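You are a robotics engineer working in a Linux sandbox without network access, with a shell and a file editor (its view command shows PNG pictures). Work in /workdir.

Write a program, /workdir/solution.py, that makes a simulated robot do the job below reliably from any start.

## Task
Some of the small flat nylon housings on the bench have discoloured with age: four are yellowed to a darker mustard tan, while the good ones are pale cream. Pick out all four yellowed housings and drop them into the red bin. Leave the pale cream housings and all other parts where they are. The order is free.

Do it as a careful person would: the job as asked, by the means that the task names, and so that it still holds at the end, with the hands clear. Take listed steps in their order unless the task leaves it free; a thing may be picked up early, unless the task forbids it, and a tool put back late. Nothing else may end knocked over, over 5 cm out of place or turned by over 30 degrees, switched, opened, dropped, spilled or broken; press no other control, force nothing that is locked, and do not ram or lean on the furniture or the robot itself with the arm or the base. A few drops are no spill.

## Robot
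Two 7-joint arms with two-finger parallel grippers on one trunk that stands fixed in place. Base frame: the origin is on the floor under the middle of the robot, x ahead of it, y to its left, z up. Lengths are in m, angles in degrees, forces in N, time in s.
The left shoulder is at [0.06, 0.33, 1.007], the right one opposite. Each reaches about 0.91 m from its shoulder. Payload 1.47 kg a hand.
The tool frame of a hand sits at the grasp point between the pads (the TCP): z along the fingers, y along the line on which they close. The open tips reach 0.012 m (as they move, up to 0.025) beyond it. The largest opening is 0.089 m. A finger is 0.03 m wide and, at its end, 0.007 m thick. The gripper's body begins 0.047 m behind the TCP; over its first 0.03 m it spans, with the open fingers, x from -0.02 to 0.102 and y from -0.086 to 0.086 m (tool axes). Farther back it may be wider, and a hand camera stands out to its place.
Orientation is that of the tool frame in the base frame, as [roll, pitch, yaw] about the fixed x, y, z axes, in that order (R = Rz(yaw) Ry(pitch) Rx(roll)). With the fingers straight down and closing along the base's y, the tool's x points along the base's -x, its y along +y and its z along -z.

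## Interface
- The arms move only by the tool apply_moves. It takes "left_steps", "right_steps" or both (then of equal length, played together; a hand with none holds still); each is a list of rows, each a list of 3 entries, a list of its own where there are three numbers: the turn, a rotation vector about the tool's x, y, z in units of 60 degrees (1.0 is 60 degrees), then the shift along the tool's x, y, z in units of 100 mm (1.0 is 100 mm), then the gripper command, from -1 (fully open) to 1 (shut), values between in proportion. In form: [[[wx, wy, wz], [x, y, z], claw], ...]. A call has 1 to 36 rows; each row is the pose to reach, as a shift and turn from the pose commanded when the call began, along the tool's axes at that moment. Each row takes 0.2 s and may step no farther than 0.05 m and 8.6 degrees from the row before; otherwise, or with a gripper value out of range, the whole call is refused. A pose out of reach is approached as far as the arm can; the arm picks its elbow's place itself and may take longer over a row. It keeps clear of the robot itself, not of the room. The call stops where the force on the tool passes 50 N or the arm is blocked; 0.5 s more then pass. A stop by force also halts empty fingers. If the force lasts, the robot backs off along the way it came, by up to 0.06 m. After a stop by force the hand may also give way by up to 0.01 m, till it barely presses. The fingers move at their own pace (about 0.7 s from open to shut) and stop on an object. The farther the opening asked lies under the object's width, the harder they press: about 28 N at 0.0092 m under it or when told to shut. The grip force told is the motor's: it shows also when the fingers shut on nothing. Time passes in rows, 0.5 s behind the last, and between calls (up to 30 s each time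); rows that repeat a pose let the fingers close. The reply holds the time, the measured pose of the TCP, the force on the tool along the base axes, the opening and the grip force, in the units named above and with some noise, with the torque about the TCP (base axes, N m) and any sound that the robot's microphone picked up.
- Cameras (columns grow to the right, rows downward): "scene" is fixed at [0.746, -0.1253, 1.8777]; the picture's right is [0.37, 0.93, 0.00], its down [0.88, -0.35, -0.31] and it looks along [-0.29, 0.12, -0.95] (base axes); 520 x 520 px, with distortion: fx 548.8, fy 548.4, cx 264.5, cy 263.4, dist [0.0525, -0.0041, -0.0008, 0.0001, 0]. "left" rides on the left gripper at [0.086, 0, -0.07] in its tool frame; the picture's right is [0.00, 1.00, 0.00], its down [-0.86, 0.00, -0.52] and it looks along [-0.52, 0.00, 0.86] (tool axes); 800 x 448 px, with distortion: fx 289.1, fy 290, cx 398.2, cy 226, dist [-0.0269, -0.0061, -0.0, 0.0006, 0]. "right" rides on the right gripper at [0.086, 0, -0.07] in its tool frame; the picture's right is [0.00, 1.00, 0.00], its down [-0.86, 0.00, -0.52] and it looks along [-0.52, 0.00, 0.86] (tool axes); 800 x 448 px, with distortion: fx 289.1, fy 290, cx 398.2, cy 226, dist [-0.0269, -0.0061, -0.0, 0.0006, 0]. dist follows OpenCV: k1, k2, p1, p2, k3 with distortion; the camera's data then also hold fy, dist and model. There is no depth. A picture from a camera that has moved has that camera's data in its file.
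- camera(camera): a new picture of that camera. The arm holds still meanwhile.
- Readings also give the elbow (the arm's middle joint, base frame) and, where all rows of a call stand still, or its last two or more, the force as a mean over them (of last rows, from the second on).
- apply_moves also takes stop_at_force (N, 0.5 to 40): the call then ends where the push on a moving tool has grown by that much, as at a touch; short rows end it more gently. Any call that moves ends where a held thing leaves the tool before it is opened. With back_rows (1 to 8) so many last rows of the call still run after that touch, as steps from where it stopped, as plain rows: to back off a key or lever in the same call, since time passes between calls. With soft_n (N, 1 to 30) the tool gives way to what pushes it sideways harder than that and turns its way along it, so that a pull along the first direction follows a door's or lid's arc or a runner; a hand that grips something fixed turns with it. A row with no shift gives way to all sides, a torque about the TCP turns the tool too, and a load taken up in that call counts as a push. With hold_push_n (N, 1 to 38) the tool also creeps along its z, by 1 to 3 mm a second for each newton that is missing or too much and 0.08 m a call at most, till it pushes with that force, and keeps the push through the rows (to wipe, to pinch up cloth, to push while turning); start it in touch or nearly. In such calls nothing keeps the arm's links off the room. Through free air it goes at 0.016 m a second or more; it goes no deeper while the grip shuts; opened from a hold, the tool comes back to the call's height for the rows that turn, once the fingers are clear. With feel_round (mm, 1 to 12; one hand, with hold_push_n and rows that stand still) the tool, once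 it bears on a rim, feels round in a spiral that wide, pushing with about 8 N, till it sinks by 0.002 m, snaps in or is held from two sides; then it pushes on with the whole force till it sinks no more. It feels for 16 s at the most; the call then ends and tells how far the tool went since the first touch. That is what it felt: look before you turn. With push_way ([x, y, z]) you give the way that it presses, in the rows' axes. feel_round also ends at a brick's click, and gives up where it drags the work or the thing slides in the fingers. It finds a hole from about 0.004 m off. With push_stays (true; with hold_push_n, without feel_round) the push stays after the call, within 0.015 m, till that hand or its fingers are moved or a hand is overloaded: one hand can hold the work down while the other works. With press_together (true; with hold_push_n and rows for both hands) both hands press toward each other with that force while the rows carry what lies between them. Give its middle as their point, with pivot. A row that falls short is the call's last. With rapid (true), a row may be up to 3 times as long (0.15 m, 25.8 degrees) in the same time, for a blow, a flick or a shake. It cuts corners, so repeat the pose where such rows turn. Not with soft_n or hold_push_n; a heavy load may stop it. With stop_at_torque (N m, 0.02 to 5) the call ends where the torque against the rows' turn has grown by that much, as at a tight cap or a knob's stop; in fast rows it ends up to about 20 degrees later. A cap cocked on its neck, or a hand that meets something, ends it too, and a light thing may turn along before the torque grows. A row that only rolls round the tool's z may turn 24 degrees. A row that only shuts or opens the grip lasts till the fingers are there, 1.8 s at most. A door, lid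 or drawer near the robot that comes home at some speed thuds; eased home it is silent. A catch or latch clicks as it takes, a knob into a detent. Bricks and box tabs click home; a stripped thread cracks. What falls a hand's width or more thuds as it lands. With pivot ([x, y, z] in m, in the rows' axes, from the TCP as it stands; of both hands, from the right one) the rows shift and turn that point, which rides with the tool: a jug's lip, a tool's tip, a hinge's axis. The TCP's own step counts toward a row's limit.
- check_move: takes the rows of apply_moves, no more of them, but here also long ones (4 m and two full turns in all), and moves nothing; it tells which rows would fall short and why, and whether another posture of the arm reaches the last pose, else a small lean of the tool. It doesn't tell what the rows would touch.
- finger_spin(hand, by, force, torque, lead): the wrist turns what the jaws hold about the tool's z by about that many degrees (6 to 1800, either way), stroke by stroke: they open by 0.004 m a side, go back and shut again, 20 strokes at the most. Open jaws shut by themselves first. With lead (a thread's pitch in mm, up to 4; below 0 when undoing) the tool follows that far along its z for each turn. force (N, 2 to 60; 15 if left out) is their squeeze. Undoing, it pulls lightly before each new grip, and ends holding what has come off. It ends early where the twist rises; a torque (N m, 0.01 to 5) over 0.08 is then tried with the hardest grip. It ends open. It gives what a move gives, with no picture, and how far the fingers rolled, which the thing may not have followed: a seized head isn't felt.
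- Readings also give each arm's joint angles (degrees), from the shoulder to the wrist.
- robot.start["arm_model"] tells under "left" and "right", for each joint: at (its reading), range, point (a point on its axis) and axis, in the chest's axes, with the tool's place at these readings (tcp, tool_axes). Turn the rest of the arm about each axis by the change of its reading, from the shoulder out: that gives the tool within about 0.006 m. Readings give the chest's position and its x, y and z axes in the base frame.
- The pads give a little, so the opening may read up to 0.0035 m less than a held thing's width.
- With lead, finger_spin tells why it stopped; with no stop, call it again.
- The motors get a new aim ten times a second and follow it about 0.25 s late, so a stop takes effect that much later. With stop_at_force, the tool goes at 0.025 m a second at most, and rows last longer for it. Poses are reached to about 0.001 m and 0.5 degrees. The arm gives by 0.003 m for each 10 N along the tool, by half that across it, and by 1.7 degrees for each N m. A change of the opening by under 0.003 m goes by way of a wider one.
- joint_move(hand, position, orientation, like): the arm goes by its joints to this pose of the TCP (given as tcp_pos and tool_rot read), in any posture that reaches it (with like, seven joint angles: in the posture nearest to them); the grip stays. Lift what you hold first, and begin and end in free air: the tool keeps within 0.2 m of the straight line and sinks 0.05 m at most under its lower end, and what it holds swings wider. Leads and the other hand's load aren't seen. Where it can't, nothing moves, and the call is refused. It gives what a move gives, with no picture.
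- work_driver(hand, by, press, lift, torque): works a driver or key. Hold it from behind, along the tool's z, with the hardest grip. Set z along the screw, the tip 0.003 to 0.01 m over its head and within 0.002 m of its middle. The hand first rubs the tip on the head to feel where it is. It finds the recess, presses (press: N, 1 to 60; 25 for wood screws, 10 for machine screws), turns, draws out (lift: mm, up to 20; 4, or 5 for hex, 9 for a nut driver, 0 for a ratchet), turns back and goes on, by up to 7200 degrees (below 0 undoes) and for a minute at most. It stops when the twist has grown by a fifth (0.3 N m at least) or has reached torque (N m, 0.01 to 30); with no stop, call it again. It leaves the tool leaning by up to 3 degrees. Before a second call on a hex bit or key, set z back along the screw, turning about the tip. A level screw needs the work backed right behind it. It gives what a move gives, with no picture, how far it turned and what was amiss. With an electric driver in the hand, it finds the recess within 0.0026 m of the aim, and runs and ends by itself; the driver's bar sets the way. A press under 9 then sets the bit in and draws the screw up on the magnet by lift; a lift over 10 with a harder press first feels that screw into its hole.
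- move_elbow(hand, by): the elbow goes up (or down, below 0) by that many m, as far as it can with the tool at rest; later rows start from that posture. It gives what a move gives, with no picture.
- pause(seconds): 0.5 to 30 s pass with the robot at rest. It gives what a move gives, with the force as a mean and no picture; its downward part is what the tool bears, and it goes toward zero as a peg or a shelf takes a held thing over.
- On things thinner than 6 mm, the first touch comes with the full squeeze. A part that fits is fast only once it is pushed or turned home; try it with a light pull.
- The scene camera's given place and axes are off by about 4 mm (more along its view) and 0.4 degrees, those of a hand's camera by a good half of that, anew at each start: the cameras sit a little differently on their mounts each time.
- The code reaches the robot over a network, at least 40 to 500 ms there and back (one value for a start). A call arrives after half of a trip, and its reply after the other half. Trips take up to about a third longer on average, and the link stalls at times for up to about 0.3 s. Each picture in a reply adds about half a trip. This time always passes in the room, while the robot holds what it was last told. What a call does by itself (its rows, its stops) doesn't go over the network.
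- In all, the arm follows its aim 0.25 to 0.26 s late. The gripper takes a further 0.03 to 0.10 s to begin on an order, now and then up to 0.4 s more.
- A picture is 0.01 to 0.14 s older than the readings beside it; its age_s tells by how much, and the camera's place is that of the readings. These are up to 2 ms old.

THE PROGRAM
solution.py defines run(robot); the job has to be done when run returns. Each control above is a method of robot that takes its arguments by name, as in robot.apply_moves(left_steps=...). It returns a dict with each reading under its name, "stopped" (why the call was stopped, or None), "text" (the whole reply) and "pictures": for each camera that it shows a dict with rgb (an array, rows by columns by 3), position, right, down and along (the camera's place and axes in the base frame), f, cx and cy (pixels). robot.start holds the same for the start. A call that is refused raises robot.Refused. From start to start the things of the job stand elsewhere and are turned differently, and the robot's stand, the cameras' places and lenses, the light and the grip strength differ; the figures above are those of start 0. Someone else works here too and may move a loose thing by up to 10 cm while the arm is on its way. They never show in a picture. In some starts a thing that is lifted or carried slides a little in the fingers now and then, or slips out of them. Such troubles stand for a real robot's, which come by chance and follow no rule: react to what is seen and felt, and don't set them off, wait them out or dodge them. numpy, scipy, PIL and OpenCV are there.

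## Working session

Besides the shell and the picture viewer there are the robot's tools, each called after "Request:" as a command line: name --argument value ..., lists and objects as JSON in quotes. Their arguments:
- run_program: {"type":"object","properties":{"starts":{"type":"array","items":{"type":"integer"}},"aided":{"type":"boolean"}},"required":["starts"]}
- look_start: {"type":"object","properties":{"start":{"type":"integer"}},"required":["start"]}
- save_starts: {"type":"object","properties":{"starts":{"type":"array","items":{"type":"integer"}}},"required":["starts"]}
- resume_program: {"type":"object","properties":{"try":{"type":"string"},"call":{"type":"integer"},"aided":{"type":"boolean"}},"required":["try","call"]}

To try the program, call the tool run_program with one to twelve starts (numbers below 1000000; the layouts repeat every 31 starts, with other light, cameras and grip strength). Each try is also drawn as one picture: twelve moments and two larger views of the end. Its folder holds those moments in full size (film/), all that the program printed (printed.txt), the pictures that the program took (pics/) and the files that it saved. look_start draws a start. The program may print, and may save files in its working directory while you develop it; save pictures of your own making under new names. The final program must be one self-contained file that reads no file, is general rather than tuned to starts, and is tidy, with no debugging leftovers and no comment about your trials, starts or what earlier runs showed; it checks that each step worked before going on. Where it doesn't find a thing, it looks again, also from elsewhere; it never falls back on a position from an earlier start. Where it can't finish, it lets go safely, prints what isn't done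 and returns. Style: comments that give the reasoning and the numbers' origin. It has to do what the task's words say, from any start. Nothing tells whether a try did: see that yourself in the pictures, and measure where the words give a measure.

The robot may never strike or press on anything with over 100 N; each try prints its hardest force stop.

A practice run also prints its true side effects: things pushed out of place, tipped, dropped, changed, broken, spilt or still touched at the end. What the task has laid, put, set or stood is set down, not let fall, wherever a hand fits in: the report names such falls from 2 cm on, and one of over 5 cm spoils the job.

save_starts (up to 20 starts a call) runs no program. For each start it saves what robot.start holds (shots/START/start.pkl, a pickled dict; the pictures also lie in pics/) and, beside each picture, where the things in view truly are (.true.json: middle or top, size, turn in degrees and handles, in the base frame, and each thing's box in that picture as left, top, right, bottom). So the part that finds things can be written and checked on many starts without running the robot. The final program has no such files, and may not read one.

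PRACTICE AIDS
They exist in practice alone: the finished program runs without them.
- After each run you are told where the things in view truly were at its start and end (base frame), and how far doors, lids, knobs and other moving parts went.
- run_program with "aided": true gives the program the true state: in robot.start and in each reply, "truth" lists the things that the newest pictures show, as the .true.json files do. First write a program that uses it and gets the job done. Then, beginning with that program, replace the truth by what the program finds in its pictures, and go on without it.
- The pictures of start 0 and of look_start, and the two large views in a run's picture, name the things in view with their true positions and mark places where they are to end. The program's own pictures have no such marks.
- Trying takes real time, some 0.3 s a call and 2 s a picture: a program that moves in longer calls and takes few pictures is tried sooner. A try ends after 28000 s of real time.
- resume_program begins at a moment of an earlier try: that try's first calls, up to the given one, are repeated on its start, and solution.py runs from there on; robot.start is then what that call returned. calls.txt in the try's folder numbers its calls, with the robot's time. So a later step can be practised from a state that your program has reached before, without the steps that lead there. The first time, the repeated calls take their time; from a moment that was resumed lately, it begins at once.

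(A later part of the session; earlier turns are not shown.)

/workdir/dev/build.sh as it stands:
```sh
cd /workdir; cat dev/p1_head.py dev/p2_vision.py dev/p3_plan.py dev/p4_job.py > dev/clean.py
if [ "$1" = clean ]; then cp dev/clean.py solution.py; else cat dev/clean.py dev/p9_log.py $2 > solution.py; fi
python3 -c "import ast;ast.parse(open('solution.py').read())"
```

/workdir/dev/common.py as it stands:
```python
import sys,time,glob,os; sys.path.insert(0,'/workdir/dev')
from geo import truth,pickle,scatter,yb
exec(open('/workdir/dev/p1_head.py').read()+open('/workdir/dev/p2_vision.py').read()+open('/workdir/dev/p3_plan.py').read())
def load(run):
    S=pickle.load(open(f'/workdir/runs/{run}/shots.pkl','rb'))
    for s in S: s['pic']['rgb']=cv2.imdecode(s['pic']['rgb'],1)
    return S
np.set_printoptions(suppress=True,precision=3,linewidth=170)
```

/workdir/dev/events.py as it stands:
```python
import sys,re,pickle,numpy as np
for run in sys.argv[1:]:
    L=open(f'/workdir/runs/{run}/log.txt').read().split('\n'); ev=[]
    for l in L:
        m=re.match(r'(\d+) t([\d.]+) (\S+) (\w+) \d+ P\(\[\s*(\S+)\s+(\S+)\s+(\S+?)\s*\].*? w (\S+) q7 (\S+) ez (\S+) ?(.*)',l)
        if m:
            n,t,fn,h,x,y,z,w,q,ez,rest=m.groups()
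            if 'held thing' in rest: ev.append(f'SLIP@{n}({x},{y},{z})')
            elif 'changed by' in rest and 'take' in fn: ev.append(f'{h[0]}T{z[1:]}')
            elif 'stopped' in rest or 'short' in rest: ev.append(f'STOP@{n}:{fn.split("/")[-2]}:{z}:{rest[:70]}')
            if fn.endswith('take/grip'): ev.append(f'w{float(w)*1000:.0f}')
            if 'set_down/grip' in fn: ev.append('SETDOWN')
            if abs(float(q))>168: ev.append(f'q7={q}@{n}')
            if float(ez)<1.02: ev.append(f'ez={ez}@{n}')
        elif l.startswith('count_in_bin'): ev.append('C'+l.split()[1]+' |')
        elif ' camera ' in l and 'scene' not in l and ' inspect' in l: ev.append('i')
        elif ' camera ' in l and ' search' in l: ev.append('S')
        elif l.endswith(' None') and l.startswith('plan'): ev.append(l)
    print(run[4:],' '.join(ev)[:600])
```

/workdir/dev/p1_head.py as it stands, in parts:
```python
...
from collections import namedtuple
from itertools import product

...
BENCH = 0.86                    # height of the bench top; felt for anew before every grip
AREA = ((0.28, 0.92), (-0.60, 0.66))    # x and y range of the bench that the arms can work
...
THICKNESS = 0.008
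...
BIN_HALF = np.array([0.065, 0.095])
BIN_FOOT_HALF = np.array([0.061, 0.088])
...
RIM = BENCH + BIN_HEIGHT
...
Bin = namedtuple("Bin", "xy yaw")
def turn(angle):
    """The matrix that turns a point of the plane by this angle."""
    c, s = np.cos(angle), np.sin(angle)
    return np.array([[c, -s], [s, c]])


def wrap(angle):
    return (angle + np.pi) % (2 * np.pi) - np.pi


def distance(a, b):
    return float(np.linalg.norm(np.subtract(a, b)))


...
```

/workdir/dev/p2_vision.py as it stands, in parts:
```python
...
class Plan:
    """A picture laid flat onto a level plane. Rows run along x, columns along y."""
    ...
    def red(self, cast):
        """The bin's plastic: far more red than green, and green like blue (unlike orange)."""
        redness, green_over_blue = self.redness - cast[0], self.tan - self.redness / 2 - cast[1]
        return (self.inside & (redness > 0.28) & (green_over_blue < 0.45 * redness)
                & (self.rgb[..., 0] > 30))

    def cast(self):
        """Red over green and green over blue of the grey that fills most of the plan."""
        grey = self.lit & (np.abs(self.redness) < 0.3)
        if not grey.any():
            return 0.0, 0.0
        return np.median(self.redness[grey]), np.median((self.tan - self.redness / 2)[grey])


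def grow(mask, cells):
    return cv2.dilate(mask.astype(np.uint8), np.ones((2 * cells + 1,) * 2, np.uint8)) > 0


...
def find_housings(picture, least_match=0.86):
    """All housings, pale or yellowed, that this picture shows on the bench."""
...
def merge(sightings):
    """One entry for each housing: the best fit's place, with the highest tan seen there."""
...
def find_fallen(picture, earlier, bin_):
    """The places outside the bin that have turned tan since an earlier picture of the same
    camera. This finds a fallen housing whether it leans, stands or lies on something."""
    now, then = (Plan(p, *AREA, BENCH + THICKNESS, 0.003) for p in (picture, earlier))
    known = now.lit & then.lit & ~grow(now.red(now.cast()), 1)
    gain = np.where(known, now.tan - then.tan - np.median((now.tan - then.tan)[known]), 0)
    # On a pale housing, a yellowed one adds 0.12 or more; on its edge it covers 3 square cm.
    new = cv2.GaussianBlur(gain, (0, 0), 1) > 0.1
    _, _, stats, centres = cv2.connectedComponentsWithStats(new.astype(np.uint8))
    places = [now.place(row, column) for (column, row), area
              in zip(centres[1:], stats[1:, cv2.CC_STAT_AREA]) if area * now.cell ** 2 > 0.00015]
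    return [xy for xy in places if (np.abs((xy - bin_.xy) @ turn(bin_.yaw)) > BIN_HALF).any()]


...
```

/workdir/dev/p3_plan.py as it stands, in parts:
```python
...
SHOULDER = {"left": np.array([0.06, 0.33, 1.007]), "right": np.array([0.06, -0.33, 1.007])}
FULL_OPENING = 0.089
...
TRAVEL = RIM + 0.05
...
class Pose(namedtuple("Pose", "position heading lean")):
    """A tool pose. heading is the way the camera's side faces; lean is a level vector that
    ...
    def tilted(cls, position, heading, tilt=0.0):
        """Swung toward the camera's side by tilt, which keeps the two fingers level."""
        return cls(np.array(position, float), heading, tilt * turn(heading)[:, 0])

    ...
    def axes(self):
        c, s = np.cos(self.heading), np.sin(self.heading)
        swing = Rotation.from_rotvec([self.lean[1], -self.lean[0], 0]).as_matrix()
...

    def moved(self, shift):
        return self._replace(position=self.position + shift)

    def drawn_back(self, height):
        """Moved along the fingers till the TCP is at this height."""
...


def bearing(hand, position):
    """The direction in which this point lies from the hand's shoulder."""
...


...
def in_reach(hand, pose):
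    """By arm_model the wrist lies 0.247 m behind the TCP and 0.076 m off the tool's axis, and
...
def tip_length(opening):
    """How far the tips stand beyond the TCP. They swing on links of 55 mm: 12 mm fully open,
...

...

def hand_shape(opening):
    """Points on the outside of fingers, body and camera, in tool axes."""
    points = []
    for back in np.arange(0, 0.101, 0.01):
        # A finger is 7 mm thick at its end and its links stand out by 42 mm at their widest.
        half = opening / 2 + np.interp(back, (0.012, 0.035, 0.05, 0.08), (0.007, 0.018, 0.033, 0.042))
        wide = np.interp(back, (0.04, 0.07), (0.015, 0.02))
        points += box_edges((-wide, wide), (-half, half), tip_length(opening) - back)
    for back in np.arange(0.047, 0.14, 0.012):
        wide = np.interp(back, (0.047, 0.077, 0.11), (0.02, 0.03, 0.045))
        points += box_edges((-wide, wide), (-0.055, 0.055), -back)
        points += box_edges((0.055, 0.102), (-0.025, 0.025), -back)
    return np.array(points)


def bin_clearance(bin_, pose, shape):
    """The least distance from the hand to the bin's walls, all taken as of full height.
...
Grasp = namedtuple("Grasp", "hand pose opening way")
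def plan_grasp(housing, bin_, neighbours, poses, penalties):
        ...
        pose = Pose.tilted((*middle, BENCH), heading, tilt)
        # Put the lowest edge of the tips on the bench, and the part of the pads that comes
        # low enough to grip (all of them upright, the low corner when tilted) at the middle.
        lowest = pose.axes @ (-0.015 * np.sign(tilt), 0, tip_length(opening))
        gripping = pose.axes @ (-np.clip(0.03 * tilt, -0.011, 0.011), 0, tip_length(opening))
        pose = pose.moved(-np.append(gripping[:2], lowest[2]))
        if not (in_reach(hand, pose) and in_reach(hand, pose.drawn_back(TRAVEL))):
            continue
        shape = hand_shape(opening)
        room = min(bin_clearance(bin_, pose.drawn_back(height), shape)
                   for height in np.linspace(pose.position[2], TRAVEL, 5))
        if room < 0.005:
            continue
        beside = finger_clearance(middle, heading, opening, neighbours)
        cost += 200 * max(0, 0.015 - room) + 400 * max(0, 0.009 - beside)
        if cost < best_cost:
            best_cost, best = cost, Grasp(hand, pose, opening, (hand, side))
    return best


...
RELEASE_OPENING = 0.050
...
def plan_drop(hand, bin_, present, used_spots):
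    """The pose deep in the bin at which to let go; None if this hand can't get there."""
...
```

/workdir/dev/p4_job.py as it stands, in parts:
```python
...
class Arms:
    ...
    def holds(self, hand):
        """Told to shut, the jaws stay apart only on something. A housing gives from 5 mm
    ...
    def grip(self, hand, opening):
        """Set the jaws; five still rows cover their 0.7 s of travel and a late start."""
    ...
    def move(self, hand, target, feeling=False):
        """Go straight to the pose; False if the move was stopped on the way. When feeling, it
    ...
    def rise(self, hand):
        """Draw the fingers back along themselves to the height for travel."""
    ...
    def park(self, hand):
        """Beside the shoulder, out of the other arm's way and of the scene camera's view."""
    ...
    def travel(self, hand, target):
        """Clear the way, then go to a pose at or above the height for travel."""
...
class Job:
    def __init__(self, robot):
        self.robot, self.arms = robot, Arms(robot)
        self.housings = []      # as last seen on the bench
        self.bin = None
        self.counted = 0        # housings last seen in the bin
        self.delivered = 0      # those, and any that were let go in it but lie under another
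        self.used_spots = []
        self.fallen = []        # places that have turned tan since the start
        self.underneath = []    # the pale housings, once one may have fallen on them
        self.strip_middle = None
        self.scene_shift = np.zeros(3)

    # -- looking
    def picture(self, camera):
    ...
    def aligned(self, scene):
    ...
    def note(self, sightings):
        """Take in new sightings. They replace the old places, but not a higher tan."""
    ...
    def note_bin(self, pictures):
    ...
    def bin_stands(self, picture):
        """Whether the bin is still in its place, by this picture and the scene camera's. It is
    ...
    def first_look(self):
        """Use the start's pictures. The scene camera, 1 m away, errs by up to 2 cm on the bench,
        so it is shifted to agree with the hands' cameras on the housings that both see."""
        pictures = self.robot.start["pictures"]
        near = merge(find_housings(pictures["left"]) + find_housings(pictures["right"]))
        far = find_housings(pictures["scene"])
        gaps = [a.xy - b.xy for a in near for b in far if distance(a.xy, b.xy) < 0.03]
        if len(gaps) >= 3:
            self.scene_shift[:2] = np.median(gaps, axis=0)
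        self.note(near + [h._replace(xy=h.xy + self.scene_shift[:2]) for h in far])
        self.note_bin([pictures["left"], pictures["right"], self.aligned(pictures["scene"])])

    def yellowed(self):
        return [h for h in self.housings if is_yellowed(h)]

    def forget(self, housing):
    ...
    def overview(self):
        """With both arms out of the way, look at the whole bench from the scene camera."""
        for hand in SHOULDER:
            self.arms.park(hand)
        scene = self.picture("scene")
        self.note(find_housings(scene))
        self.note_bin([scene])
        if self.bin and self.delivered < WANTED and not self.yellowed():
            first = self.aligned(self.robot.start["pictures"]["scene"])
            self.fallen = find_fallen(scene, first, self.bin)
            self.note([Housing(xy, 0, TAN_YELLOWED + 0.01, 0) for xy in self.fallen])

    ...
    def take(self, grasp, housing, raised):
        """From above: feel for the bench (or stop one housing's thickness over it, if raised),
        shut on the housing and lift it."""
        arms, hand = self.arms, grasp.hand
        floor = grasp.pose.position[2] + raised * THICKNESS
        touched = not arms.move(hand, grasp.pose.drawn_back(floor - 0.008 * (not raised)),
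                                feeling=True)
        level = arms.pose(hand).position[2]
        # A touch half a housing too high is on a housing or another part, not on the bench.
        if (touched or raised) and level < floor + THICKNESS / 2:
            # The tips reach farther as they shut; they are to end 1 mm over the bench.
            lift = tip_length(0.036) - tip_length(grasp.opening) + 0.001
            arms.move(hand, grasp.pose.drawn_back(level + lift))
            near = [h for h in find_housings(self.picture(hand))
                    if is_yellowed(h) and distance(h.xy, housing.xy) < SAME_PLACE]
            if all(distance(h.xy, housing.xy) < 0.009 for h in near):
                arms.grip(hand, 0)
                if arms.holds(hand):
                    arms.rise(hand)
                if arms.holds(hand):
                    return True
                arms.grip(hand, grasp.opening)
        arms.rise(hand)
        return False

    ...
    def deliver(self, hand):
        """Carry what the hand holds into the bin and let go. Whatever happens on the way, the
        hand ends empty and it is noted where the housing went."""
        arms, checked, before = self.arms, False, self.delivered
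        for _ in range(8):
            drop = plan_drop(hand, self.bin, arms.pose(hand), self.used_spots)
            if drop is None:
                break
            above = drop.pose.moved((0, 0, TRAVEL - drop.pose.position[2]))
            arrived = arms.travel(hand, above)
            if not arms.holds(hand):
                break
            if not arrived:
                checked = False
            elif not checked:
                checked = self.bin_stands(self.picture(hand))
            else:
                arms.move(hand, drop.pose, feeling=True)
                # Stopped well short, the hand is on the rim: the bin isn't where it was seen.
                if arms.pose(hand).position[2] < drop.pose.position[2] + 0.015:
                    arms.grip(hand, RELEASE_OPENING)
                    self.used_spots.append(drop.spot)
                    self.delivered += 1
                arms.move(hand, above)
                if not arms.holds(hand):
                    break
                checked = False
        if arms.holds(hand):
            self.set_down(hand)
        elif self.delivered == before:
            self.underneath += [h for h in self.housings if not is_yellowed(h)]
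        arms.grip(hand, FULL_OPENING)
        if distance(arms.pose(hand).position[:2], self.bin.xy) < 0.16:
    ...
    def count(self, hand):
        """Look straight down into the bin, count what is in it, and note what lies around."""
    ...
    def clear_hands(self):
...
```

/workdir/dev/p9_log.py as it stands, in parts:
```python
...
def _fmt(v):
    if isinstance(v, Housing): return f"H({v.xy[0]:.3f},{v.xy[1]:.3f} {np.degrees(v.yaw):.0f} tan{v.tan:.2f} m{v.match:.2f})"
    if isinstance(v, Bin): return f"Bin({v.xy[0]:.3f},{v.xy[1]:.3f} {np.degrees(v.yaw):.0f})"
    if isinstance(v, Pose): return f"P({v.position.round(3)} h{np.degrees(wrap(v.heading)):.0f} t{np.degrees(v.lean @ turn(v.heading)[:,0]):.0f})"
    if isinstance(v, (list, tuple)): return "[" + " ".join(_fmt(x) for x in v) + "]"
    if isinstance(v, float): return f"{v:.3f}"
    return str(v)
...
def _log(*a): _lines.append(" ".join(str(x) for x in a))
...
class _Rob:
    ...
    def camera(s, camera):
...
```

Request:
run_program --starts '[10,13,14]' --aided true

```text
start 10: the program ran to its end; ended at 262 s after 176 calls; force stops 0; side effects: none; picture: runs/008_start10/film.png
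truly, at the start (base frame, m): yellowed nylon housing middle [0.401, -0.042, 0.864], turned -161.0 degrees; red scrap bin middle [0.506, -0.224, 0.9], turned -44.0 degrees; yellowed nylon housing middle [0.458, 0.162, 0.864], turned -158.0 degrees; yellowed nylon housing middle [0.54, 0.227, 0.864], turned -17.0 degrees; yellowed nylon housing middle [0.631, 0.27, 0.864], turned 113.0 degrees; pale nylon housing middle [0.484, 0.04, 0.864], turned -90.0 degrees; pale nylon housing middle [0.583, -0.06, 0.864], turned -90.0 degrees; pale nylon housing middle [0.584, 0.15, 0.864], turned -90.0 degrees; tubular connector middle [0.755, -0.027, 0.865], turned -160.0 degrees; tubular connector middle [0.757, 0.028, 0.865], turned -24.0 degrees; tubular connector middle [0.771, 0.023, 0.873], turned -82.0 degrees; tubular connector middle [0.777, -0.07, 0.865], turned -172.0 degrees; tubular connector middle [0.783, -0.018, 0.865], turned -134.0 degrees; screw bag middle [0.761, 0.077, 0.867]; tubular connector middle [0.783, 0.021, 0.865], turned -100.0 degrees; tubular connector middle [0.796, -0.004, 0.873], turned -121.0 degrees
truly, at the end (base frame, m): yellowed nylon housing middle [0.538, -0.223, 0.868], turned 124.0 degrees; red scrap bin middle [0.506, -0.224, 0.9], turned -44.0 degrees; yellowed nylon housing middle [0.475, -0.228, 0.868], turned -150.0 degrees; yellowed nylon housing middle [0.52, -0.268, 0.868], turned -39.0 degrees; yellowed nylon housing middle [0.506, -0.187, 0.868], turned 48.0 degrees; nail brush middle [0.49, -0.43, 0.877], turned -10.0 degrees; parts tray middle [0.53, -0.6, 0.875], turned -90.0 degrees; degreaser spray bottle trigger middle [0.655, -0.72, 1.04], turned to -0.0 degrees (shut 0.0, open 20.0); sponge middle [0.65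, -0.42, 0.876]; degreaser spray bottle middle [0.66, -0.75, 0.972], turned -80.0 degrees
truly, parts that move: kitchen scale tare button slides from 0 (shut) to 2 (open) mm: -0 at the start, -0 to -0 on the way, -0 at the end; tester power switch turns from -25 (shut) to 25 (open) degrees: -25 at the start, -25 to -25 on the way, -25 at the end; tester range dial turns from -80 (shut) to 80 (open) degrees: -80 at the start, -80 to -80 on the way, -80 at the end; coil test key slides from 0 (shut) to 4 (open) mm: -0 at the start, -0 to -0 on the way, -0 at the end; degreaser spray bottle trigger turns from 0 (shut) to 20 (open) degrees: -0 at the start, -0 to -0 on the way, -0 at the end
Done: 4 yellowed housings are in the bin and none is left on the bench.

start 13: the program ran to its end; ended at 222 s after 124 calls; force stops 0; side effects: none; picture: runs/008_start13/film.png
truly, at the start (base frame, m): yellowed nylon housing middle [0.46, -0.107, 0.864], turned 23.0 degrees; red scrap bin middle [0.584, -0.253, 0.9], turned 172.0 degrees; yellowed nylon housing middle [0.441, 0.189, 0.864], turned -152.0 degrees; yellowed nylon housing middle [0.632, 0.435, 0.864], turned -180.0 degrees; yellowed nylon housing middle [0.636, 0.24, 0.864], turned 141.0 degrees; pale nylon housing middle [0.484, 0.04, 0.864], turned -90.0 degrees; pale nylon housing middle [0.584, -0.06, 0.864], turned -90.0 degrees
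truly, at the end (base frame, m): yellowed nylon housing middle [0.605, -0.271, 0.868], turned -71.0 degrees; red scrap bin middle [0.584, -0.253, 0.9], turned 171.0 degrees; yellowed nylon housing middle [0.61, -0.233, 0.868], turned 108.0 degrees; yellowed nylon housing middle [0.565, -0.243, 0.872], turned 5.0 degrees; yellowed nylon housing middle [0.578, -0.198, 0.868], turned -143.0 degrees; nail brush middle [0.49, -0.43, 0.877], turned -10.0 degrees; parts tray middle [0.53, -0.6, 0.875], turned -90.0 degrees; sponge middle [0.65, -0.42, 0.876]
truly, parts that move: kitchen scale tare button slides from 0 (shut) to 2 (open) mm: -0 at the start, -0 to -0 on the way, -0 at the end; tester power switch turns from -25 (shut) to 25 (open) degrees: -25 at the start, -25 to -25 on the way, -25 at the end; tester range dial turns from -80 (shut) to 80 (open) degrees: -80 at the start, -80 to -80 on the way, -80 at the end; coil test key slides from 0 (shut) to 4 (open) mm: -0 at the start, -0 to -0 on the way, -0 at the end; front contact leaf slides from 0 (shut) to 7 (open) mm: -0 at the start, -0 to -0 on the way, -0 at the end; grey push button cap slides from 0 (shut) to 5 (open) mm: -0 at the start, -0 to -0 on the way, -0 at the end
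Done: 4 yellowed housings are in the bin and none is left on the bench.

start 14: the program ran to its end; ended at 295 s after 159 calls; force stops 0; side effects: none; picture: runs/008_start14/film.png
truly, at the start (base frame, m): yellowed nylon housing middle [0.649, 0.04, 0.864], turned -157.0 degrees; red scrap bin middle [0.551, -0.229, 0.9], turned -133.0 degrees; yellowed nylon housing middle [0.569, 0.192, 0.864], turned -91.0 degrees; yellowed nylon housing middle [0.536, 0.421, 0.864], turned -120.0 degrees; yellowed nylon housing middle [0.503, 0.316, 0.864], turned -146.0 degrees; pale nylon housing middle [0.534, 0.04, 0.864], turned -90.0 degrees; pale nylon housing middle [0.633, -0.06, 0.864], turned -90.0 degrees; pale nylon housing middle [0.634, 0.15, 0.864], turned -90.0 degrees
truly, at the end (base frame, m): yellowed nylon housing middle [0.575, -0.23, 0.868], turned -10.0 degrees; red scrap bin middle [0.551, -0.229, 0.9], turned -133.0 degrees; yellowed nylon housing middle [0.546, -0.195, 0.868], turned -129.0 degrees; yellowed nylon housing middle [0.545, -0.255, 0.872], turned 113.0 degrees; yellowed nylon housing middle [0.502, -0.229, 0.868], turned 170.0 degrees; nail brush middle [0.54, -0.43, 0.877], turned -10.0 degrees; parts tray middle [0.58, -0.6, 0.875], turned -90.0 degrees; sponge middle [0.7, -0.42, 0.876]
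truly, parts that move: degreaser spray bottle trigger turns from 0 (shut) to 20 (open) degrees: -0 at the start, -0 to -0 on the way, -0 at the end; tester power switch turns from -25 (shut) to 25 (open) degrees: -25 at the start, -25 to -25 on the way, -25 at the end; tester range dial turns from -80 (shut) to 80 (open) degrees: -80 at the start, -80 to -80 on the way, -80 at the end; kitchen scale tare button slides from 0 (shut) to 2 (open) mm: -0 at the start, -0 to -0 on the way, -0 at the end
Done: 4 yellowed housings are in the bin and none is left on the bench.
```

```bash
cd /workdir; python3 - <<'E'
s=open('dev/events.py').read()
s=s.replace("        elif l.endswith(' None')","""        elif l.startswith('HOOK'): ev.append('\\n   ['+re.sub(r' tan.*\\)',')',l[5:]).replace('0.','.')+']')
        elif l.startswith('find_fallen'): ev.append('F'+l[12:].replace('0.','.').replace('  ',' ')[:60])
        elif l.startswith('fit_awry'): ev.append('A'+l[9:].split(') ')[0].replace('0.','.'))
        elif l=='bin_moved True': ev.append('BINMOVED')
        elif l.endswith(' None')""").replace("[:600]","[:1300]")
open('dev/events.py','w').write(s)
s=open('dev/p9_log.py').read()
s=s.replace('    if isinstance(v, float)','    if isinstance(v, np.ndarray): return str(v.round(3))\n    if isinstance(v, float)')
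open('dev/p9_log.py','w').write(s)
E
python3 dev/events.py $(cd runs; ls -d 008*); for r in 10 13 14; do grep "^find_housings" runs/008_start$r/log.txt | tail -1 | grep -o "H([^)]*)" | tr '\n' ' '; echo; done
```

```text
start10 i rT.882 w36 
   [on H(.482,.042 272) at [.462 .058]] C0 | i rT.882 w0 w56 i i rT.882 w36 C1 | i i lT.882 w36 
   [on H(.482,.042 272) at [.467 .031]] C1 | i lT.882 w36 C2 | F[[ .28705882 -.58841176] [ .29165574 -.31490164] [.45244369  i A[] i A[] i A[] i A[] i A[H(.309,-.318 288 tan.43 m.55 i A[] STOP@115:arrive:1.001: ["right hand out of reach, approached as far as the arm can: row 4 (r STOP@116:arrive:1.001: ["right hand out of reach, approached as far as the arm can: row 1 (r i A[] i A[] i A[] STOP@127:arrive:1.001: ["right hand out of reach, approached as far as the arm can: row 4 (r STOP@128:arrive:1.001: ["right hand out of reach, approached as far as the arm can: row 1 (r i A[H(.462,.018 56 tan.35 m.94 i A[H(.461,.022 52 tan.35 m.77 i A[H(.465,.018 52 tan.35 m.80 i A[H(.449,.052 340 tan.36 m.79 w39 C3 | i rT.881 w39 C4 |
start13 i rT.882 w36 
   [on H(.486,.040 272) at [.475 .031]] C0 | i rT.882 w36 C1 | i w36 C2 | i i lT.882 w36 SLIP@76(0.563,-0.225,0.992) C3 | i lT.882 w36 
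   [on H(.583,.150 268) at [.567 .132]] C3 | i w40 C4 |
start14 i lT.882 w36 
   [on H(.531,.037 272) at [.526 .011]] C0 | i lT.882 w36 C1 | i w36 
   [on H(.531,.037 272) at [.544 .021]] C1 | i lT.882 w36 C2 | i lT.882 w36 
   [on H(.531,.037 272) at [.519 .026]] C2 | i w0 w66 i rT.882 w37 C3 | i w0 w59 i lT.881 w39 C4 |
H(0.582,0.149 272 tan0.20 m0.99) H(0.582,-0.059 268 tan0.15 m0.99) H(0.825,0.005 152 tan0.19 m0.98) H(0.849,-0.040 312 tan0.22 m0.98) H(0.484,0.040 268 tan0.20 m0.97) H(0.790,0.294 60 tan0.24 m0.86) 
H(0.583,-0.060 268 tan0.17 m0.99) H(0.583,0.150 272 tan0.16 m0.99) H(0.484,0.040 272 tan0.20 m0.98) H(0.830,0.005 152 tan0.20 m0.97) H(0.854,-0.041 312 tan0.21 m0.97) H(0.791,0.299 68 tan0.21 m0.89) 
H(0.631,0.147 272 tan0.20 m0.99) H(0.900,-0.044 312 tan0.22 m0.99) H(0.876,0.001 152 tan0.19 m0.99) H(0.631,-0.063 268 tan0.16 m0.98) H(0.543,0.045 264 tan0.20 m0.98) 
```

```bash
cd /workdir; grep -n "overview #" runs/008_start10/log.txt; grep "find_fallen" runs/008_start10/log.txt; cd dev; python3 - <<'E'
from common import *
S=load('008_start10'); P=pickle.load(open('/workdir/shots/10/start.pkl','rb'))['pictures']['scene']
ov=[s for s in S if s['by']=='overview'][0]['pic']
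now,then=(Plan(p,*AREA,BENCH+THICKNESS,.003) for p in (ov,P))
known=now.lit&then.lit&~grow(now.red(now.cast()),1)
gain=np.where(known,now.tan-then.tan-np.median((now.tan-then.tan)[known]),0)
g=np.dstack([(128+gain*500).clip(0,255)]*3)
aw=[s for s in S if s['by']=='inspect']
im=np.hstack([then.rgb,now.rgb,g]).astype(np.uint8)
cv2.imwrite('a.png',im[...,::-1])
E
```

```text
162:99 camera scene overview #26
295:176 camera scene overview #50
find_fallen [[ 0.28705882 -0.58841176] [ 0.29165574 -0.31490164] [0.45244369 0.03540614]]
```

View /workdir/dev/a.png

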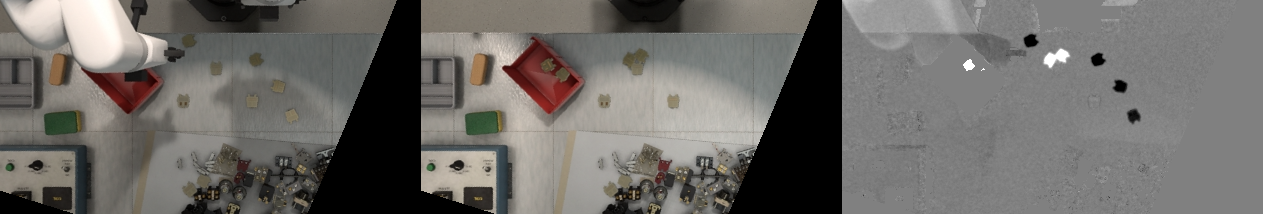

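```bash
cd /workdir; cat > dev/ed.py <<'E'
s=None; path=None
def edit(p):
    global s,path
    if path: open(path,'w').write(s)
    path=p
    if p: s=open(p).read()
def rep(a,b):
    global s
    assert s.count(a)==1,(s.count(a),a); s=s.replace(a,b)
def between(a,b): i=s.index(a); return s[i:s.index(b,i)]
E
python3 - <<'E'
exec(open('dev/ed.py').read())
edit('dev/p2_vision.py')
rep(between('''    gain = np.where(known, now.tan''','''    _, _, stats, centres = cv2.connectedComponentsWithStats(new'''),'''    tan, before = (cv2.GaussianBlur(np.where(known, p.tan - np.median(p.tan[known]), 0), (0, 0), 1)
                   for p in (now, then))
    # On a pale housing, a yellowed one adds 0.12 or more. On its edge it covers 3 square cm,
    # and the blur leaves it two thirds of its tan.
    new = (tan - before > 0.1) & (tan > 0.18)
''')
edit('dev/p3_plan.py')
rep('''        room = min(bin_clearance(bin_, pose.drawn_back(height), shape)
                   for height in np.linspace(pose.position[2], TRAVEL, 5))
        if room < 0.005:
            continue
''','''        room = 1.0
        for height in np.linspace(pose.position[2], TRAVEL, 5):
            if room >= 0.005:
                room = min(room, bin_clearance(bin_, pose.drawn_back(height), shape))
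        if room < 0.005:
            continue
''')
rep("shape = hand_shape(opening)\n        room","shape = hand_shape(round(opening, 3))\n        room")
rep("def hand_shape(","@cache\ndef hand_shape(")
edit('dev/p1_head.py')
rep("from itertools","from functools import cache\nfrom itertools")
edit('dev/p4_job.py')
rep(between('''        """Use the start's pictures.''','''    def yellowed(self)'''),'''        """Use the hands' pictures of the start, and the scene camera once the arms are out of its
        view. From 1 m away it errs by up to 2 cm on the bench, so it is shifted to agree with
        the hands' cameras on the housings that both see."""
        pictures = [self.robot.start["pictures"][hand] for hand in SHOULDER]
        near = merge([h for picture in pictures for h in find_housings(picture)])
        self.clear_hands()
        scene = self.picture("scene")
        far = find_housings(scene)
        gaps = [a.xy - b.xy for a in near for b in far if distance(a.xy, b.xy) < 0.03]
        if len(gaps) >= 3:
            self.scene_shift[:2] = np.median(gaps, axis=0)
        self.first_scene = self.aligned(scene)
        self.note(near + [h._replace(xy=h.xy + self.scene_shift[:2]) for h in far])
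        self.note_bin(pictures + [self.first_scene])

''')
rep('''        self.scene_shift = np.zeros(3)
''','''        self.scene_shift, self.first_scene = np.zeros(3), None
''')
rep('''            first = self.aligned(self.robot.start["pictures"]["scene"])
            self.fallen = find_fallen(scene, first, self.bin)
''','''            self.fallen = find_fallen(scene, self.first_scene, self.bin)
''')
rep('''        for hand in SHOULDER:
            self.arms.park(hand)
        scene = self.picture("scene")
        self.note(find''','''        self.clear_hands()
        scene = self.picture("scene")
        self.note(find''')
edit(None)
E
cat > dev/hook_wall.py <<'E'

_deliver = Job.deliver
_count = [0]
def _hook(self, hand):
    _count[0] += 1
    if _count[0] in (1, 3, 5):
        rng = np.random.default_rng(int(self.bin.xy[0] * 1e4) + _count[0])
        arms, b = self.arms, self.bin
        for _ in range(200):
            n = [(1, 0), (-1, 0), (0, 1), (0, -1)][rng.integers(4)]; n = np.array(n, float)
            loc = n * (BIN_HALF + .021) + rng.uniform(-.7, .7) * np.abs(n[::-1]) * BIN_HALF
            xy = b.xy + turn(b.yaw) @ loc; out = turn(b.yaw) @ n
            pose = Pose.tilted((*xy, TRAVEL), np.arctan2(out[1], out[0]))
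            if in_reach(hand, pose) and xy[0] > .47 and xy[1] > b.xy[1] - .04 and all(distance(xy, h.xy) > .06 for h in self.housings):
                arms.travel(hand, pose)
                arms.move(hand, pose.drawn_back(RIM + .022), feeling=True)
                arms.grip(hand, .06); arms.rise(hand)
                _log("HOOK wall", n, "at", xy.round(3))
                arms.grip(hand, 0)
                break
    _deliver(self, hand)
Job.deliver = _hook
E
sh dev/build.sh x dev/hook_wall.py
```

```text
(no output)
```

Request:
run_program --starts '[15,16,17]' --aided true

```text
start 15: the program ran to its end; ended at 360 s after 188 calls; force stops 0; side effects: none; picture: runs/009_start15/film.png
truly, at the start (base frame, m): yellowed nylon housing middle [0.696, -0.057, 0.864], turned 74.0 degrees; red scrap bin middle [0.533, -0.276, 0.9], turned 175.0 degrees; yellowed nylon housing middle [0.462, 0.103, 0.864], turned 89.0 degrees; yellowed nylon housing middle [0.688, 0.201, 0.864], turned -170.0 degrees; yellowed nylon housing middle [0.555, 0.353, 0.864], turned -118.0 degrees; pale nylon housing middle [0.534, 0.04, 0.864], turned -90.0 degrees; pale nylon housing middle [0.634, -0.06, 0.864], turned -90.0 degrees; pale nylon housing middle [0.634, 0.15, 0.864], turned -90.0 degrees
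truly, at the end (base frame, m): yellowed nylon housing middle [0.57, -0.261, 0.868], turned -71.0 degrees; red scrap bin middle [0.533, -0.276, 0.9], turned 175.0 degrees; yellowed nylon housing middle [0.514, -0.245, 0.868], turned 173.0 degrees; yellowed nylon housing middle [0.552, -0.297, 0.868], turned -94.0 degrees; yellowed nylon housing middle [0.503, -0.291, 0.868], turned -115.0 degrees; nail brush middle [0.54, -0.43, 0.877], turned -10.0 degrees; parts tray middle [0.58, -0.6, 0.875], turned -90.0 degrees; kitchen scale tare button middle [0.514, 0.845, 0.879], slid to -0.0 (shut 0.0, open 0.002); sponge middle [0.7, -0.42, 0.876]
truly, parts that move: kitchen scale tare button slides from 0 (shut) to 2 (open) mm: -0 at the start, -0 to -0 on the way, -0 at the end; degreaser spray bottle trigger turns from 0 (shut) to 20 (open) degrees: -0 at the start, -0 to -0 on the way, -0 at the end; tester power switch turns from -25 (shut) to 25 (open) degrees: -25 at the start, -25 to -25 on the way, -25 at the end; tester range dial turns from -80 (shut) to 80 (open) degrees: -80 at the start, -80 to -80 on the way, -80 at the end; coil test key slides from 0 (shut) to 4 (open) mm: -0 at the start, -0 to -0 on the way, -0 at the end; lamp test key slides from 0 (shut) to 4 (open) mm: -0 at the start, -0 to -0 on the way, -0 at the end; front contact leaf slides from 0 (shut) to 7 (open) mm: -0 at the start, -0 to -0 on the way, -0 at the end
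Done: 4 yellowed housings are in the bin and none is left on the bench.

start 16: the program ran to its end; ended at 265 s after 152 calls; force stops 0; side effects: none; picture: runs/009_start16/film.png
truly, at the start (base frame, m): yellowed nylon housing middle [0.572, -0.086, 0.864], turned -101.0 degrees; red scrap bin middle [0.525, -0.278, 0.9], turned 113.0 degrees; yellowed nylon housing middle [0.678, -0.178, 0.864], turned -34.0 degrees; yellowed nylon housing middle [0.472, 0.383, 0.864], turned -101.0 degrees; yellowed nylon housing middle [0.568, 0.093, 0.864], turned 126.0 degrees; pale nylon housing middle [0.533, -0.01, 0.864], turned -90.0 degrees; pale nylon housing middle [0.633, -0.11, 0.864], turned -90.0 degrees
truly, at the end (base frame, m): yellowed nylon housing middle [0.556, -0.286, 0.868], turned -137.0 degrees; red scrap bin middle [0.525, -0.278, 0.9], turned 113.0 degrees; yellowed nylon housing middle [0.512, -0.309, 0.868], turned -130.0 degrees; yellowed nylon housing middle [0.511, -0.248, 0.868], turned 55.0 degrees; yellowed nylon housing middle [0.485, -0.261, 0.874], turned 76.0 degrees; nail brush middle [0.54, -0.48, 0.877], turned -10.0 degrees; parts tray middle [0.58, -0.65, 0.875], turned -90.0 degrees; sponge middle [0.7, -0.47, 0.876]
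truly, parts that move: kitchen scale tare button slides from 0 (shut) to 2 (open) mm: -0 at the start, -0 to -0 on the way, -0 at the end; degreaser spray bottle trigger turns from 0 (shut) to 20 (open) degrees: -0 at the start, -0 to -0 on the way, -0 at the end; tester power switch turns from -25 (shut) to 25 (open) degrees: -25 at the start, -25 to -25 on the way, -25 at the end; tester range dial turns from -80 (shut) to 80 (open) degrees: -80 at the start, -80 to -80 on the way, -80 at the end; coil test key slides from 0 (shut) to 4 (open) mm: -0 at the start, -0 to -0 on the way, -0 at the end
Done: 4 yellowed housings are in the bin and none is left on the bench.

start 17: the program ran to its end; ended at 248 s after 132 calls; force stops 0; side effects: none; picture: runs/009_start17/film.png
truly, at the start (base frame, m): yellowed nylon housing middle [0.446, -0.021, 0.864], turned -54.0 degrees; red scrap bin middle [0.569, -0.168, 0.9], turned -93.0 degrees; yellowed nylon housing middle [0.568, 0.008, 0.864], turned 103.0 degrees; yellowed nylon housing middle [0.604, 0.247, 0.864], turned -148.0 degrees; yellowed nylon housing middle [0.414, 0.174, 0.864], turned 173.0 degrees; pale nylon housing middle [0.484, 0.04, 0.864], turned -90.0 degrees; pale nylon housing middle [0.583, -0.06, 0.864], turned -90.0 degrees
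truly, at the end (base frame, m): yellowed nylon housing middle [0.544, -0.154, 0.868], turned 153.0 degrees; red scrap bin middle [0.569, -0.168, 0.9], turned -93.0 degrees; yellowed nylon housing middle [0.589, -0.184, 0.868], turned -173.0 degrees; yellowed nylon housing middle [0.545, -0.2, 0.868], turned -26.0 degrees; yellowed nylon housing middle [0.597, -0.147, 0.873], turned 157.0 degrees; nail brush middle [0.49, -0.43, 0.877], turned -10.0 degrees; parts tray middle [0.53, -0.6, 0.875], turned -90.0 degrees; sponge middle [0.65, -0.42, 0.876]
truly, parts that move: kitchen scale tare button slides from 0 (shut) to 2 (open) mm: -0 at the start, -0 to -0 on the way, -0 at the end; degreaser spray bottle trigger turns from 0 (shut) to 20 (open) degrees: -0 at the start, -0 to -0 on the way, -0 at the end; tester power switch turns from -25 (shut) to 25 (open) degrees: -25 at the start, -25 to -25 on the way, -25 at the end; tester range dial turns from -80 (shut) to 80 (open) degrees: -80 at the start, -80 to -80 on the way, -80 at the end
Done: 4 yellowed housings are in the bin and none is left on the bench.
```

```bash
cd /workdir; python3 dev/events.py $(cd runs; ls -d 009*); cd dev; python3 - <<'E'
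from common import *
for run in ('009_start15','009_start16','009_start17'):
    S=load(run); o=[]
    for i,s in enumerate(S):
        if s['by']=='take':
            T=[t for t in s['truth'] if 'yellowed' in t['name']]; B=[t for t in S[0]['truth'] if 'bin' in t['name'] and 'red' in t['name']][0]
            tcp=s['state'][s['cam']+'_tcp_pos']
            if not T: continue
            t=min(T,key=lambda t:distance(t['centre'][:2],tcp[:2]))
            c=np.abs((np.array(t['centre'][:2])-B['centre'][:2])@turn(np.radians(B['yaw'])))
            c=np.abs((np.array(t['centre'][:2])-B['centre'][:2])@turn(np.radians(B['yaw'])))-BIN_FOOT_HALF
            o.append(f"#{i}:{1000*np.linalg.norm(c.clip(0)):.0f}mm z{t['centre'][2]:.3f}")
    print(run,o)
E
```

```text
start15 i rT.884 w36 
   [wall [ . -1.] at [ .506 -.154]] C0 | i rT.882 w36 C1 | i i rT.882 w36 STOP@57:_hook:0.966:stopped in row 6 (right hand): the force on the tool changed by as muc 
   [wall [-1.  .] at [ .624 -.237]] C1 | i i lT.882 w36 C2 | i rT.881 w41 STOP@101:_hook:0.964:stopped in row 6 (right hand): the force on the tool changed by as muc 
   [wall [-1.  .] at [ .62  -.246]] C2 | i lT.882 w36 STOP@120:arrive:0.989: ['left hand out of reach, approached as far as the arm can: row 13 (r STOP@121:arrive:0.99: ['left hand out of reach, approached as far as the arm can: row 1 (ro STOP@122:arrive:0.99: ['left hand out of reach, approached as far as the arm can: row 1 (ro STOP@123:arrive:0.99: ['left hand out of reach, approached as far as the arm can: row 1 (ro STOP@124:arrive:0.99: ['left hand out of reach, approached as far as the arm can: row 1 (ro STOP@125:arrive:0.99: ['left hand out of reach, approached as far as the arm can: row 1 (ro STOP@126:arrive:0.99: ['left hand out of reach, approached as far as the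 arm can: row 1 (ro STOP@127:arrive:0.99: ['left hand out of reach, approached as far as the arm can: row 1 (ro STOP@128:arrive:0.99: ['left hand out of reach, approached as far as the arm can: row 1 (ro STOP@129:arrive:0.99: ['left hand out of reach, approached as far as t
start16 i rT.882 w36 
   [wall [1. .] at [ .505 -.192]] C0 | i rT.882 w36 C1 | i rT.884 w36 
   [wall [ . -1.] at [ .643 -.247]] C1 | i rT.884 w0 w56 i i rT.882 w36 C2 | i rT.882 w36 
   [wall [ . -1.] at [ .623 -.216]] C2 | i lT.882 w36 C3 | i rT.884 w36 C4 |
start17 i rT.881 w39 STOP@15:_hook:0.964:stopped in row 6 (right hand): the force on the tool changed by as muc 
   [wall [. 1.] at [ .683 -.16 ]] C0 | i rT.886 w36 C1 | i rT.882 w36 SLIP@52(0.684,-0.181,0.989) 
   [wall [. 1.] at [ .686 -.181]] C2 | i rT.882 w36 SLIP@68(0.535,-0.04,0.989) C2 | i lT.882 w36 SLIP@82(0.531,-0.03,0.99) 
   [wall [-1.  .] at [ .518 -.077]] C2 | i rT.882 w36 C3 | i rT.882 w36 C4 |
009_start15 ['#3:166mm z0.864', '#7:48mm z0.864', '#14:287mm z0.864', '#19:404mm z0.864', '#25:46mm z0.864', '#29:541mm z0.864', '#34:50mm z0.864', '#40:239mm z0.864']
009_start16 ['#3:92mm z0.864', '#7:102mm z0.864', '#13:25mm z0.864', '#17:51mm z0.864', '#22:51mm z0.864', '#28:281mm z0.864', '#32:581mm z0.864', '#39:31mm z0.864']
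009_start17 ['#3:90mm z0.864', '#7:106mm z0.865', '#13:115mm z0.864', '#17:285mm z0.864', '#21:355mm z0.864', '#25:191mm z0.864', '#31:142mm z0.864']
```

```bash
cd /workdir; sed -n '/^118 /,/^145 /p' runs/009_start15/log.txt | sed 's/0\.\([0-9]\)/.\1/g; s/deliver\/travel\/arrive\/move/dtam/' | cut -c1-330 | awk 'NR<=6 || NR>22' | cut -c1-330 | head -24
```

```text
118 t236.9 work/pick/take/grip left 5 P([.553 .351 .885] h-27 t0) w .0358 q7 -8.7 ez 1.2673  
119 t238.3 pick/take/rise/move left 3 P([.553 .355 .992] h-26 t0) w .0358 q7 -16.4 ez 1.2861  
plan_drop [P([ .507 -.246  .938] h-6 t20) 2]
120 t242.3 dtam left 16 P([ .525 -.102  .989] h-11 t15) w .0358 q7 67.4 ez 1.1586  ['left hand out of reach, approached as far as the arm can: row 13 (row 13: joint 1 at its end (1 is at the shoulder); short by .034 m and 2.0 degrees)']
121 t243.4 dtam left 4 P([ .525 -.102  .99 ] h-11 t15) w .0358 q7 67.3 ez 1.1586  ['left hand out of reach, approached as far as the arm can: row 1 (row 1: joint 1 at its end (1 is at the shoulder); short by .036 m and 2.0 degrees)']
plan_drop [P([ .507 -.246  .938] h-6 t20) 2]
133 t257.4 dtam left 4 P([ .525 -.102  .99 ] h-11 t15) w .0358 q7 67.3 ez 1.1586  ['left hand out of reach, approached as far as the arm can: row 1 (row 1: joint 1 at its end (1 is at the shoulder); short by .036 m and 2.0 degrees)']
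plan_drop [P([ .507 -.246  .938] h-6 t20) 2]
134 t258.6 dtam left 4 P([ .525 -.102  .99 ] h-11 t15) w .0358 q7 67.3 ez 1.1586  ['left hand out of reach, approached as far as the arm can: row 1 (row 1: joint 1 at its end (1 is at the shoulder); short by .036 m and 2.0 degrees)']
135 t259.7 dtam left 4 P([ .525 -.102  .99 ] h-11 t15) w .0358 q7 67.3 ez 1.1586  ['left hand out of reach, approached as far as the arm can: row 1 (row 1: joint 1 at its end (1 is at the shoulder); short by .034 m and 2.0 degrees)']
136 t261.8 set_down/travel/arrive/move left 5 P([.63  .038 .989] h-27 t0) w .0358 q7 26.0 ez 1.1375  
137 t262.9 set_down/travel/arrive/move left 1 P([.632 .042 .99 ] h-27 t0) w .0358 q7 25.7 ez 1.1392  
138 t268.7 deliver/set_down/lay_down/move left 25 P([.63  .042 .885] h-27 t0) w .0358 q7 3.8 ez 1.0934 stopped in row 24 (left hand): the force on the tool changed by as much as was asked; the  
139 t269.8 deliver/set_down/lay_down/move left 1 P([.631 .043 .886] h-27 t0) w .0358 q7 3.6 ez 1.0934  
140 t271.8 deliver/set_down/lay_down/grip left 5 P([.631 .043 .886] h-27 t0) w .0495 q7 3.6 ez 1.0934  
141 t273.3 set_down/lay_down/rise/move left 3 P([.632 .044 .991] h-27 t-0) w .0495 q7 25.3 ez 1.1353  
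142 t275.6 work/_hook/deliver/grip left 5 P([.632 .043 .992] h-27 t-0) w .0883 q7 25.4 ez 1.1354  
143 camera left deliver #30
find_housings [H(.534,.038 272 tan.14 m.97)]
144 t281.1 overview/clear_hands/park/move left 15 P([.341 .529 1.104] h35 t0) w .0883 q7 56.6 ez 1.1255  
145 camera scene overview #31
```

```bash
cd /workdir; python3 - <<'E'
exec(open('dev/ed.py').read())
edit('dev/p4_job.py')
rep(between('''        arms, checked, before = self.arms''','''        if arms.holds(hand):
            self.set_down'''),'''        arms, checked, before = self.arms, False, self.delivered
        for _ in range(6):
            drop = plan_drop(hand, self.bin, arms.pose(hand), self.used_spots)
            if drop is None:
                break
            above = drop.pose.moved((0, 0, TRAVEL - drop.pose.position[2]))
            if not (arms.travel(hand, above) and arms.holds(hand)):
                break
            if not checked:
                checked = self.bin_stands(self.picture(hand))
                continue
            arms.move(hand, drop.pose, feeling=True)
            # Stopped well short, the hand is on the rim: the bin isn't where it was seen.
            if arms.holds(hand) and distance(arms.pose(hand).position, drop.pose.position) < 0.015:
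                arms.grip(hand, RELEASE_OPENING)
                self.used_spots.append(drop.spot)
                self.delivered += 1
            arms.move(hand, above)
            if not arms.holds(hand):
                break
            self.note_bin([self.picture(hand)])
''')
edit(None)
E
cat > dev/hook_edge.py <<'E'

_first = Job.first_look
def _hook(self):
    _first(self); arms = self.arms
    # close looks at the nylon block in the heap
    x0 = min(h.xy[0] for h in self.housings if h.tan < .25 and abs(np.degrees(h.yaw) - 270) < 8)
    xy = np.array([x0 + .305, np.median([h.xy[1] for h in self.housings if h.tan < .25 and abs(np.degrees(h.yaw) - 270) < 8]) + .26])
    for sw, t in ((0, 24), (.8, 30), (-.8, 30)):
        pose = Pose.tilted((*xy, BENCH + .02), bearing("left", xy) + sw, np.radians(t)).drawn_back(TRAVEL + .01)
        if in_reach("left", pose) and arms.travel("left", pose):
            _log("HEAP", xy.round(3), _fmt([h for h in find_housings(self.picture("left"), .6) if h.xy[0] > x0 + .24 and h.tan > .22]))
    # stand one on its edge
    h = min(self.yellowed(), key=lambda h: h.xy[1] + 2 * (distance(h.xy, self.bin.xy) < .22) + 2 * (h.xy[0] > .6))
    hand = "right" if h.xy[1] < .1 else "left"
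    heading = min((h.yaw + np.pi / 2 + k * np.pi for k in (0, 1)), key=lambda a: abs(wrap(a - bearing(hand, h.xy))))
    tilt, op = np.radians(-24), .058
    pose = Pose.tilted((*h.xy, BENCH), heading, tilt)
    low = pose.axes @ (.015, 0, tip_length(op)); g = pose.axes @ (.011, 0, tip_length(op))
    pose = pose.moved(-np.append(g[:2], low[2])); arms.opening[hand] = op
    if in_reach(hand, pose.drawn_back(TRAVEL)) and arms.travel(hand, pose.drawn_back(TRAVEL)) and self.take(Grasp(hand, pose, op, 0), h, False):
        self.forget(h)
        p = Pose.tilted((h.xy[0] + .02, h.xy[1], TRAVEL), bearing(hand, h.xy) * .5, np.radians(66))
        arms.travel(hand, p); arms.move(hand, p.moved((0, 0, BENCH - TRAVEL)), feeling=True)
        arms.grip(hand, .06); arms.move(hand, arms.pose(hand).moved(-.06 * arms.pose(hand).axes[:, 2])); arms.move(hand, arms.pose(hand).moved((0, 0, .1)))
        arms.grip(hand, FULL_OPENING); arms.travel(hand, Pose.tilted((*h.xy, TRAVEL + .02), bearing(hand, h.xy)))
        o = self.robot.camera(camera=hand)
        _log("HOOK edge", [t["centre"] for t in o["truth"] if "yellowed" in t["name"] and distance(t["centre"][:2], h.xy) < .08])
Job.first_look = _hook
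_deliver = Job.deliver
_count = [0]
def _hook2(self, hand):
    _count[0] += 1
    if _count[0] in (1, 3):
        a = self.bin.yaw * 7 + _count[0]
        self.bin = Bin(self.bin.xy + (.04 if _count[0] == 1 else .09) * turn(a)[0], self.bin.yaw + .2)
        _log("HOOK bin", _fmt(self.bin))
    _deliver(self, hand)
Job.deliver = _hook2
E
sh dev/build.sh x dev/hook_edge.py
```

```text
(no output)
```

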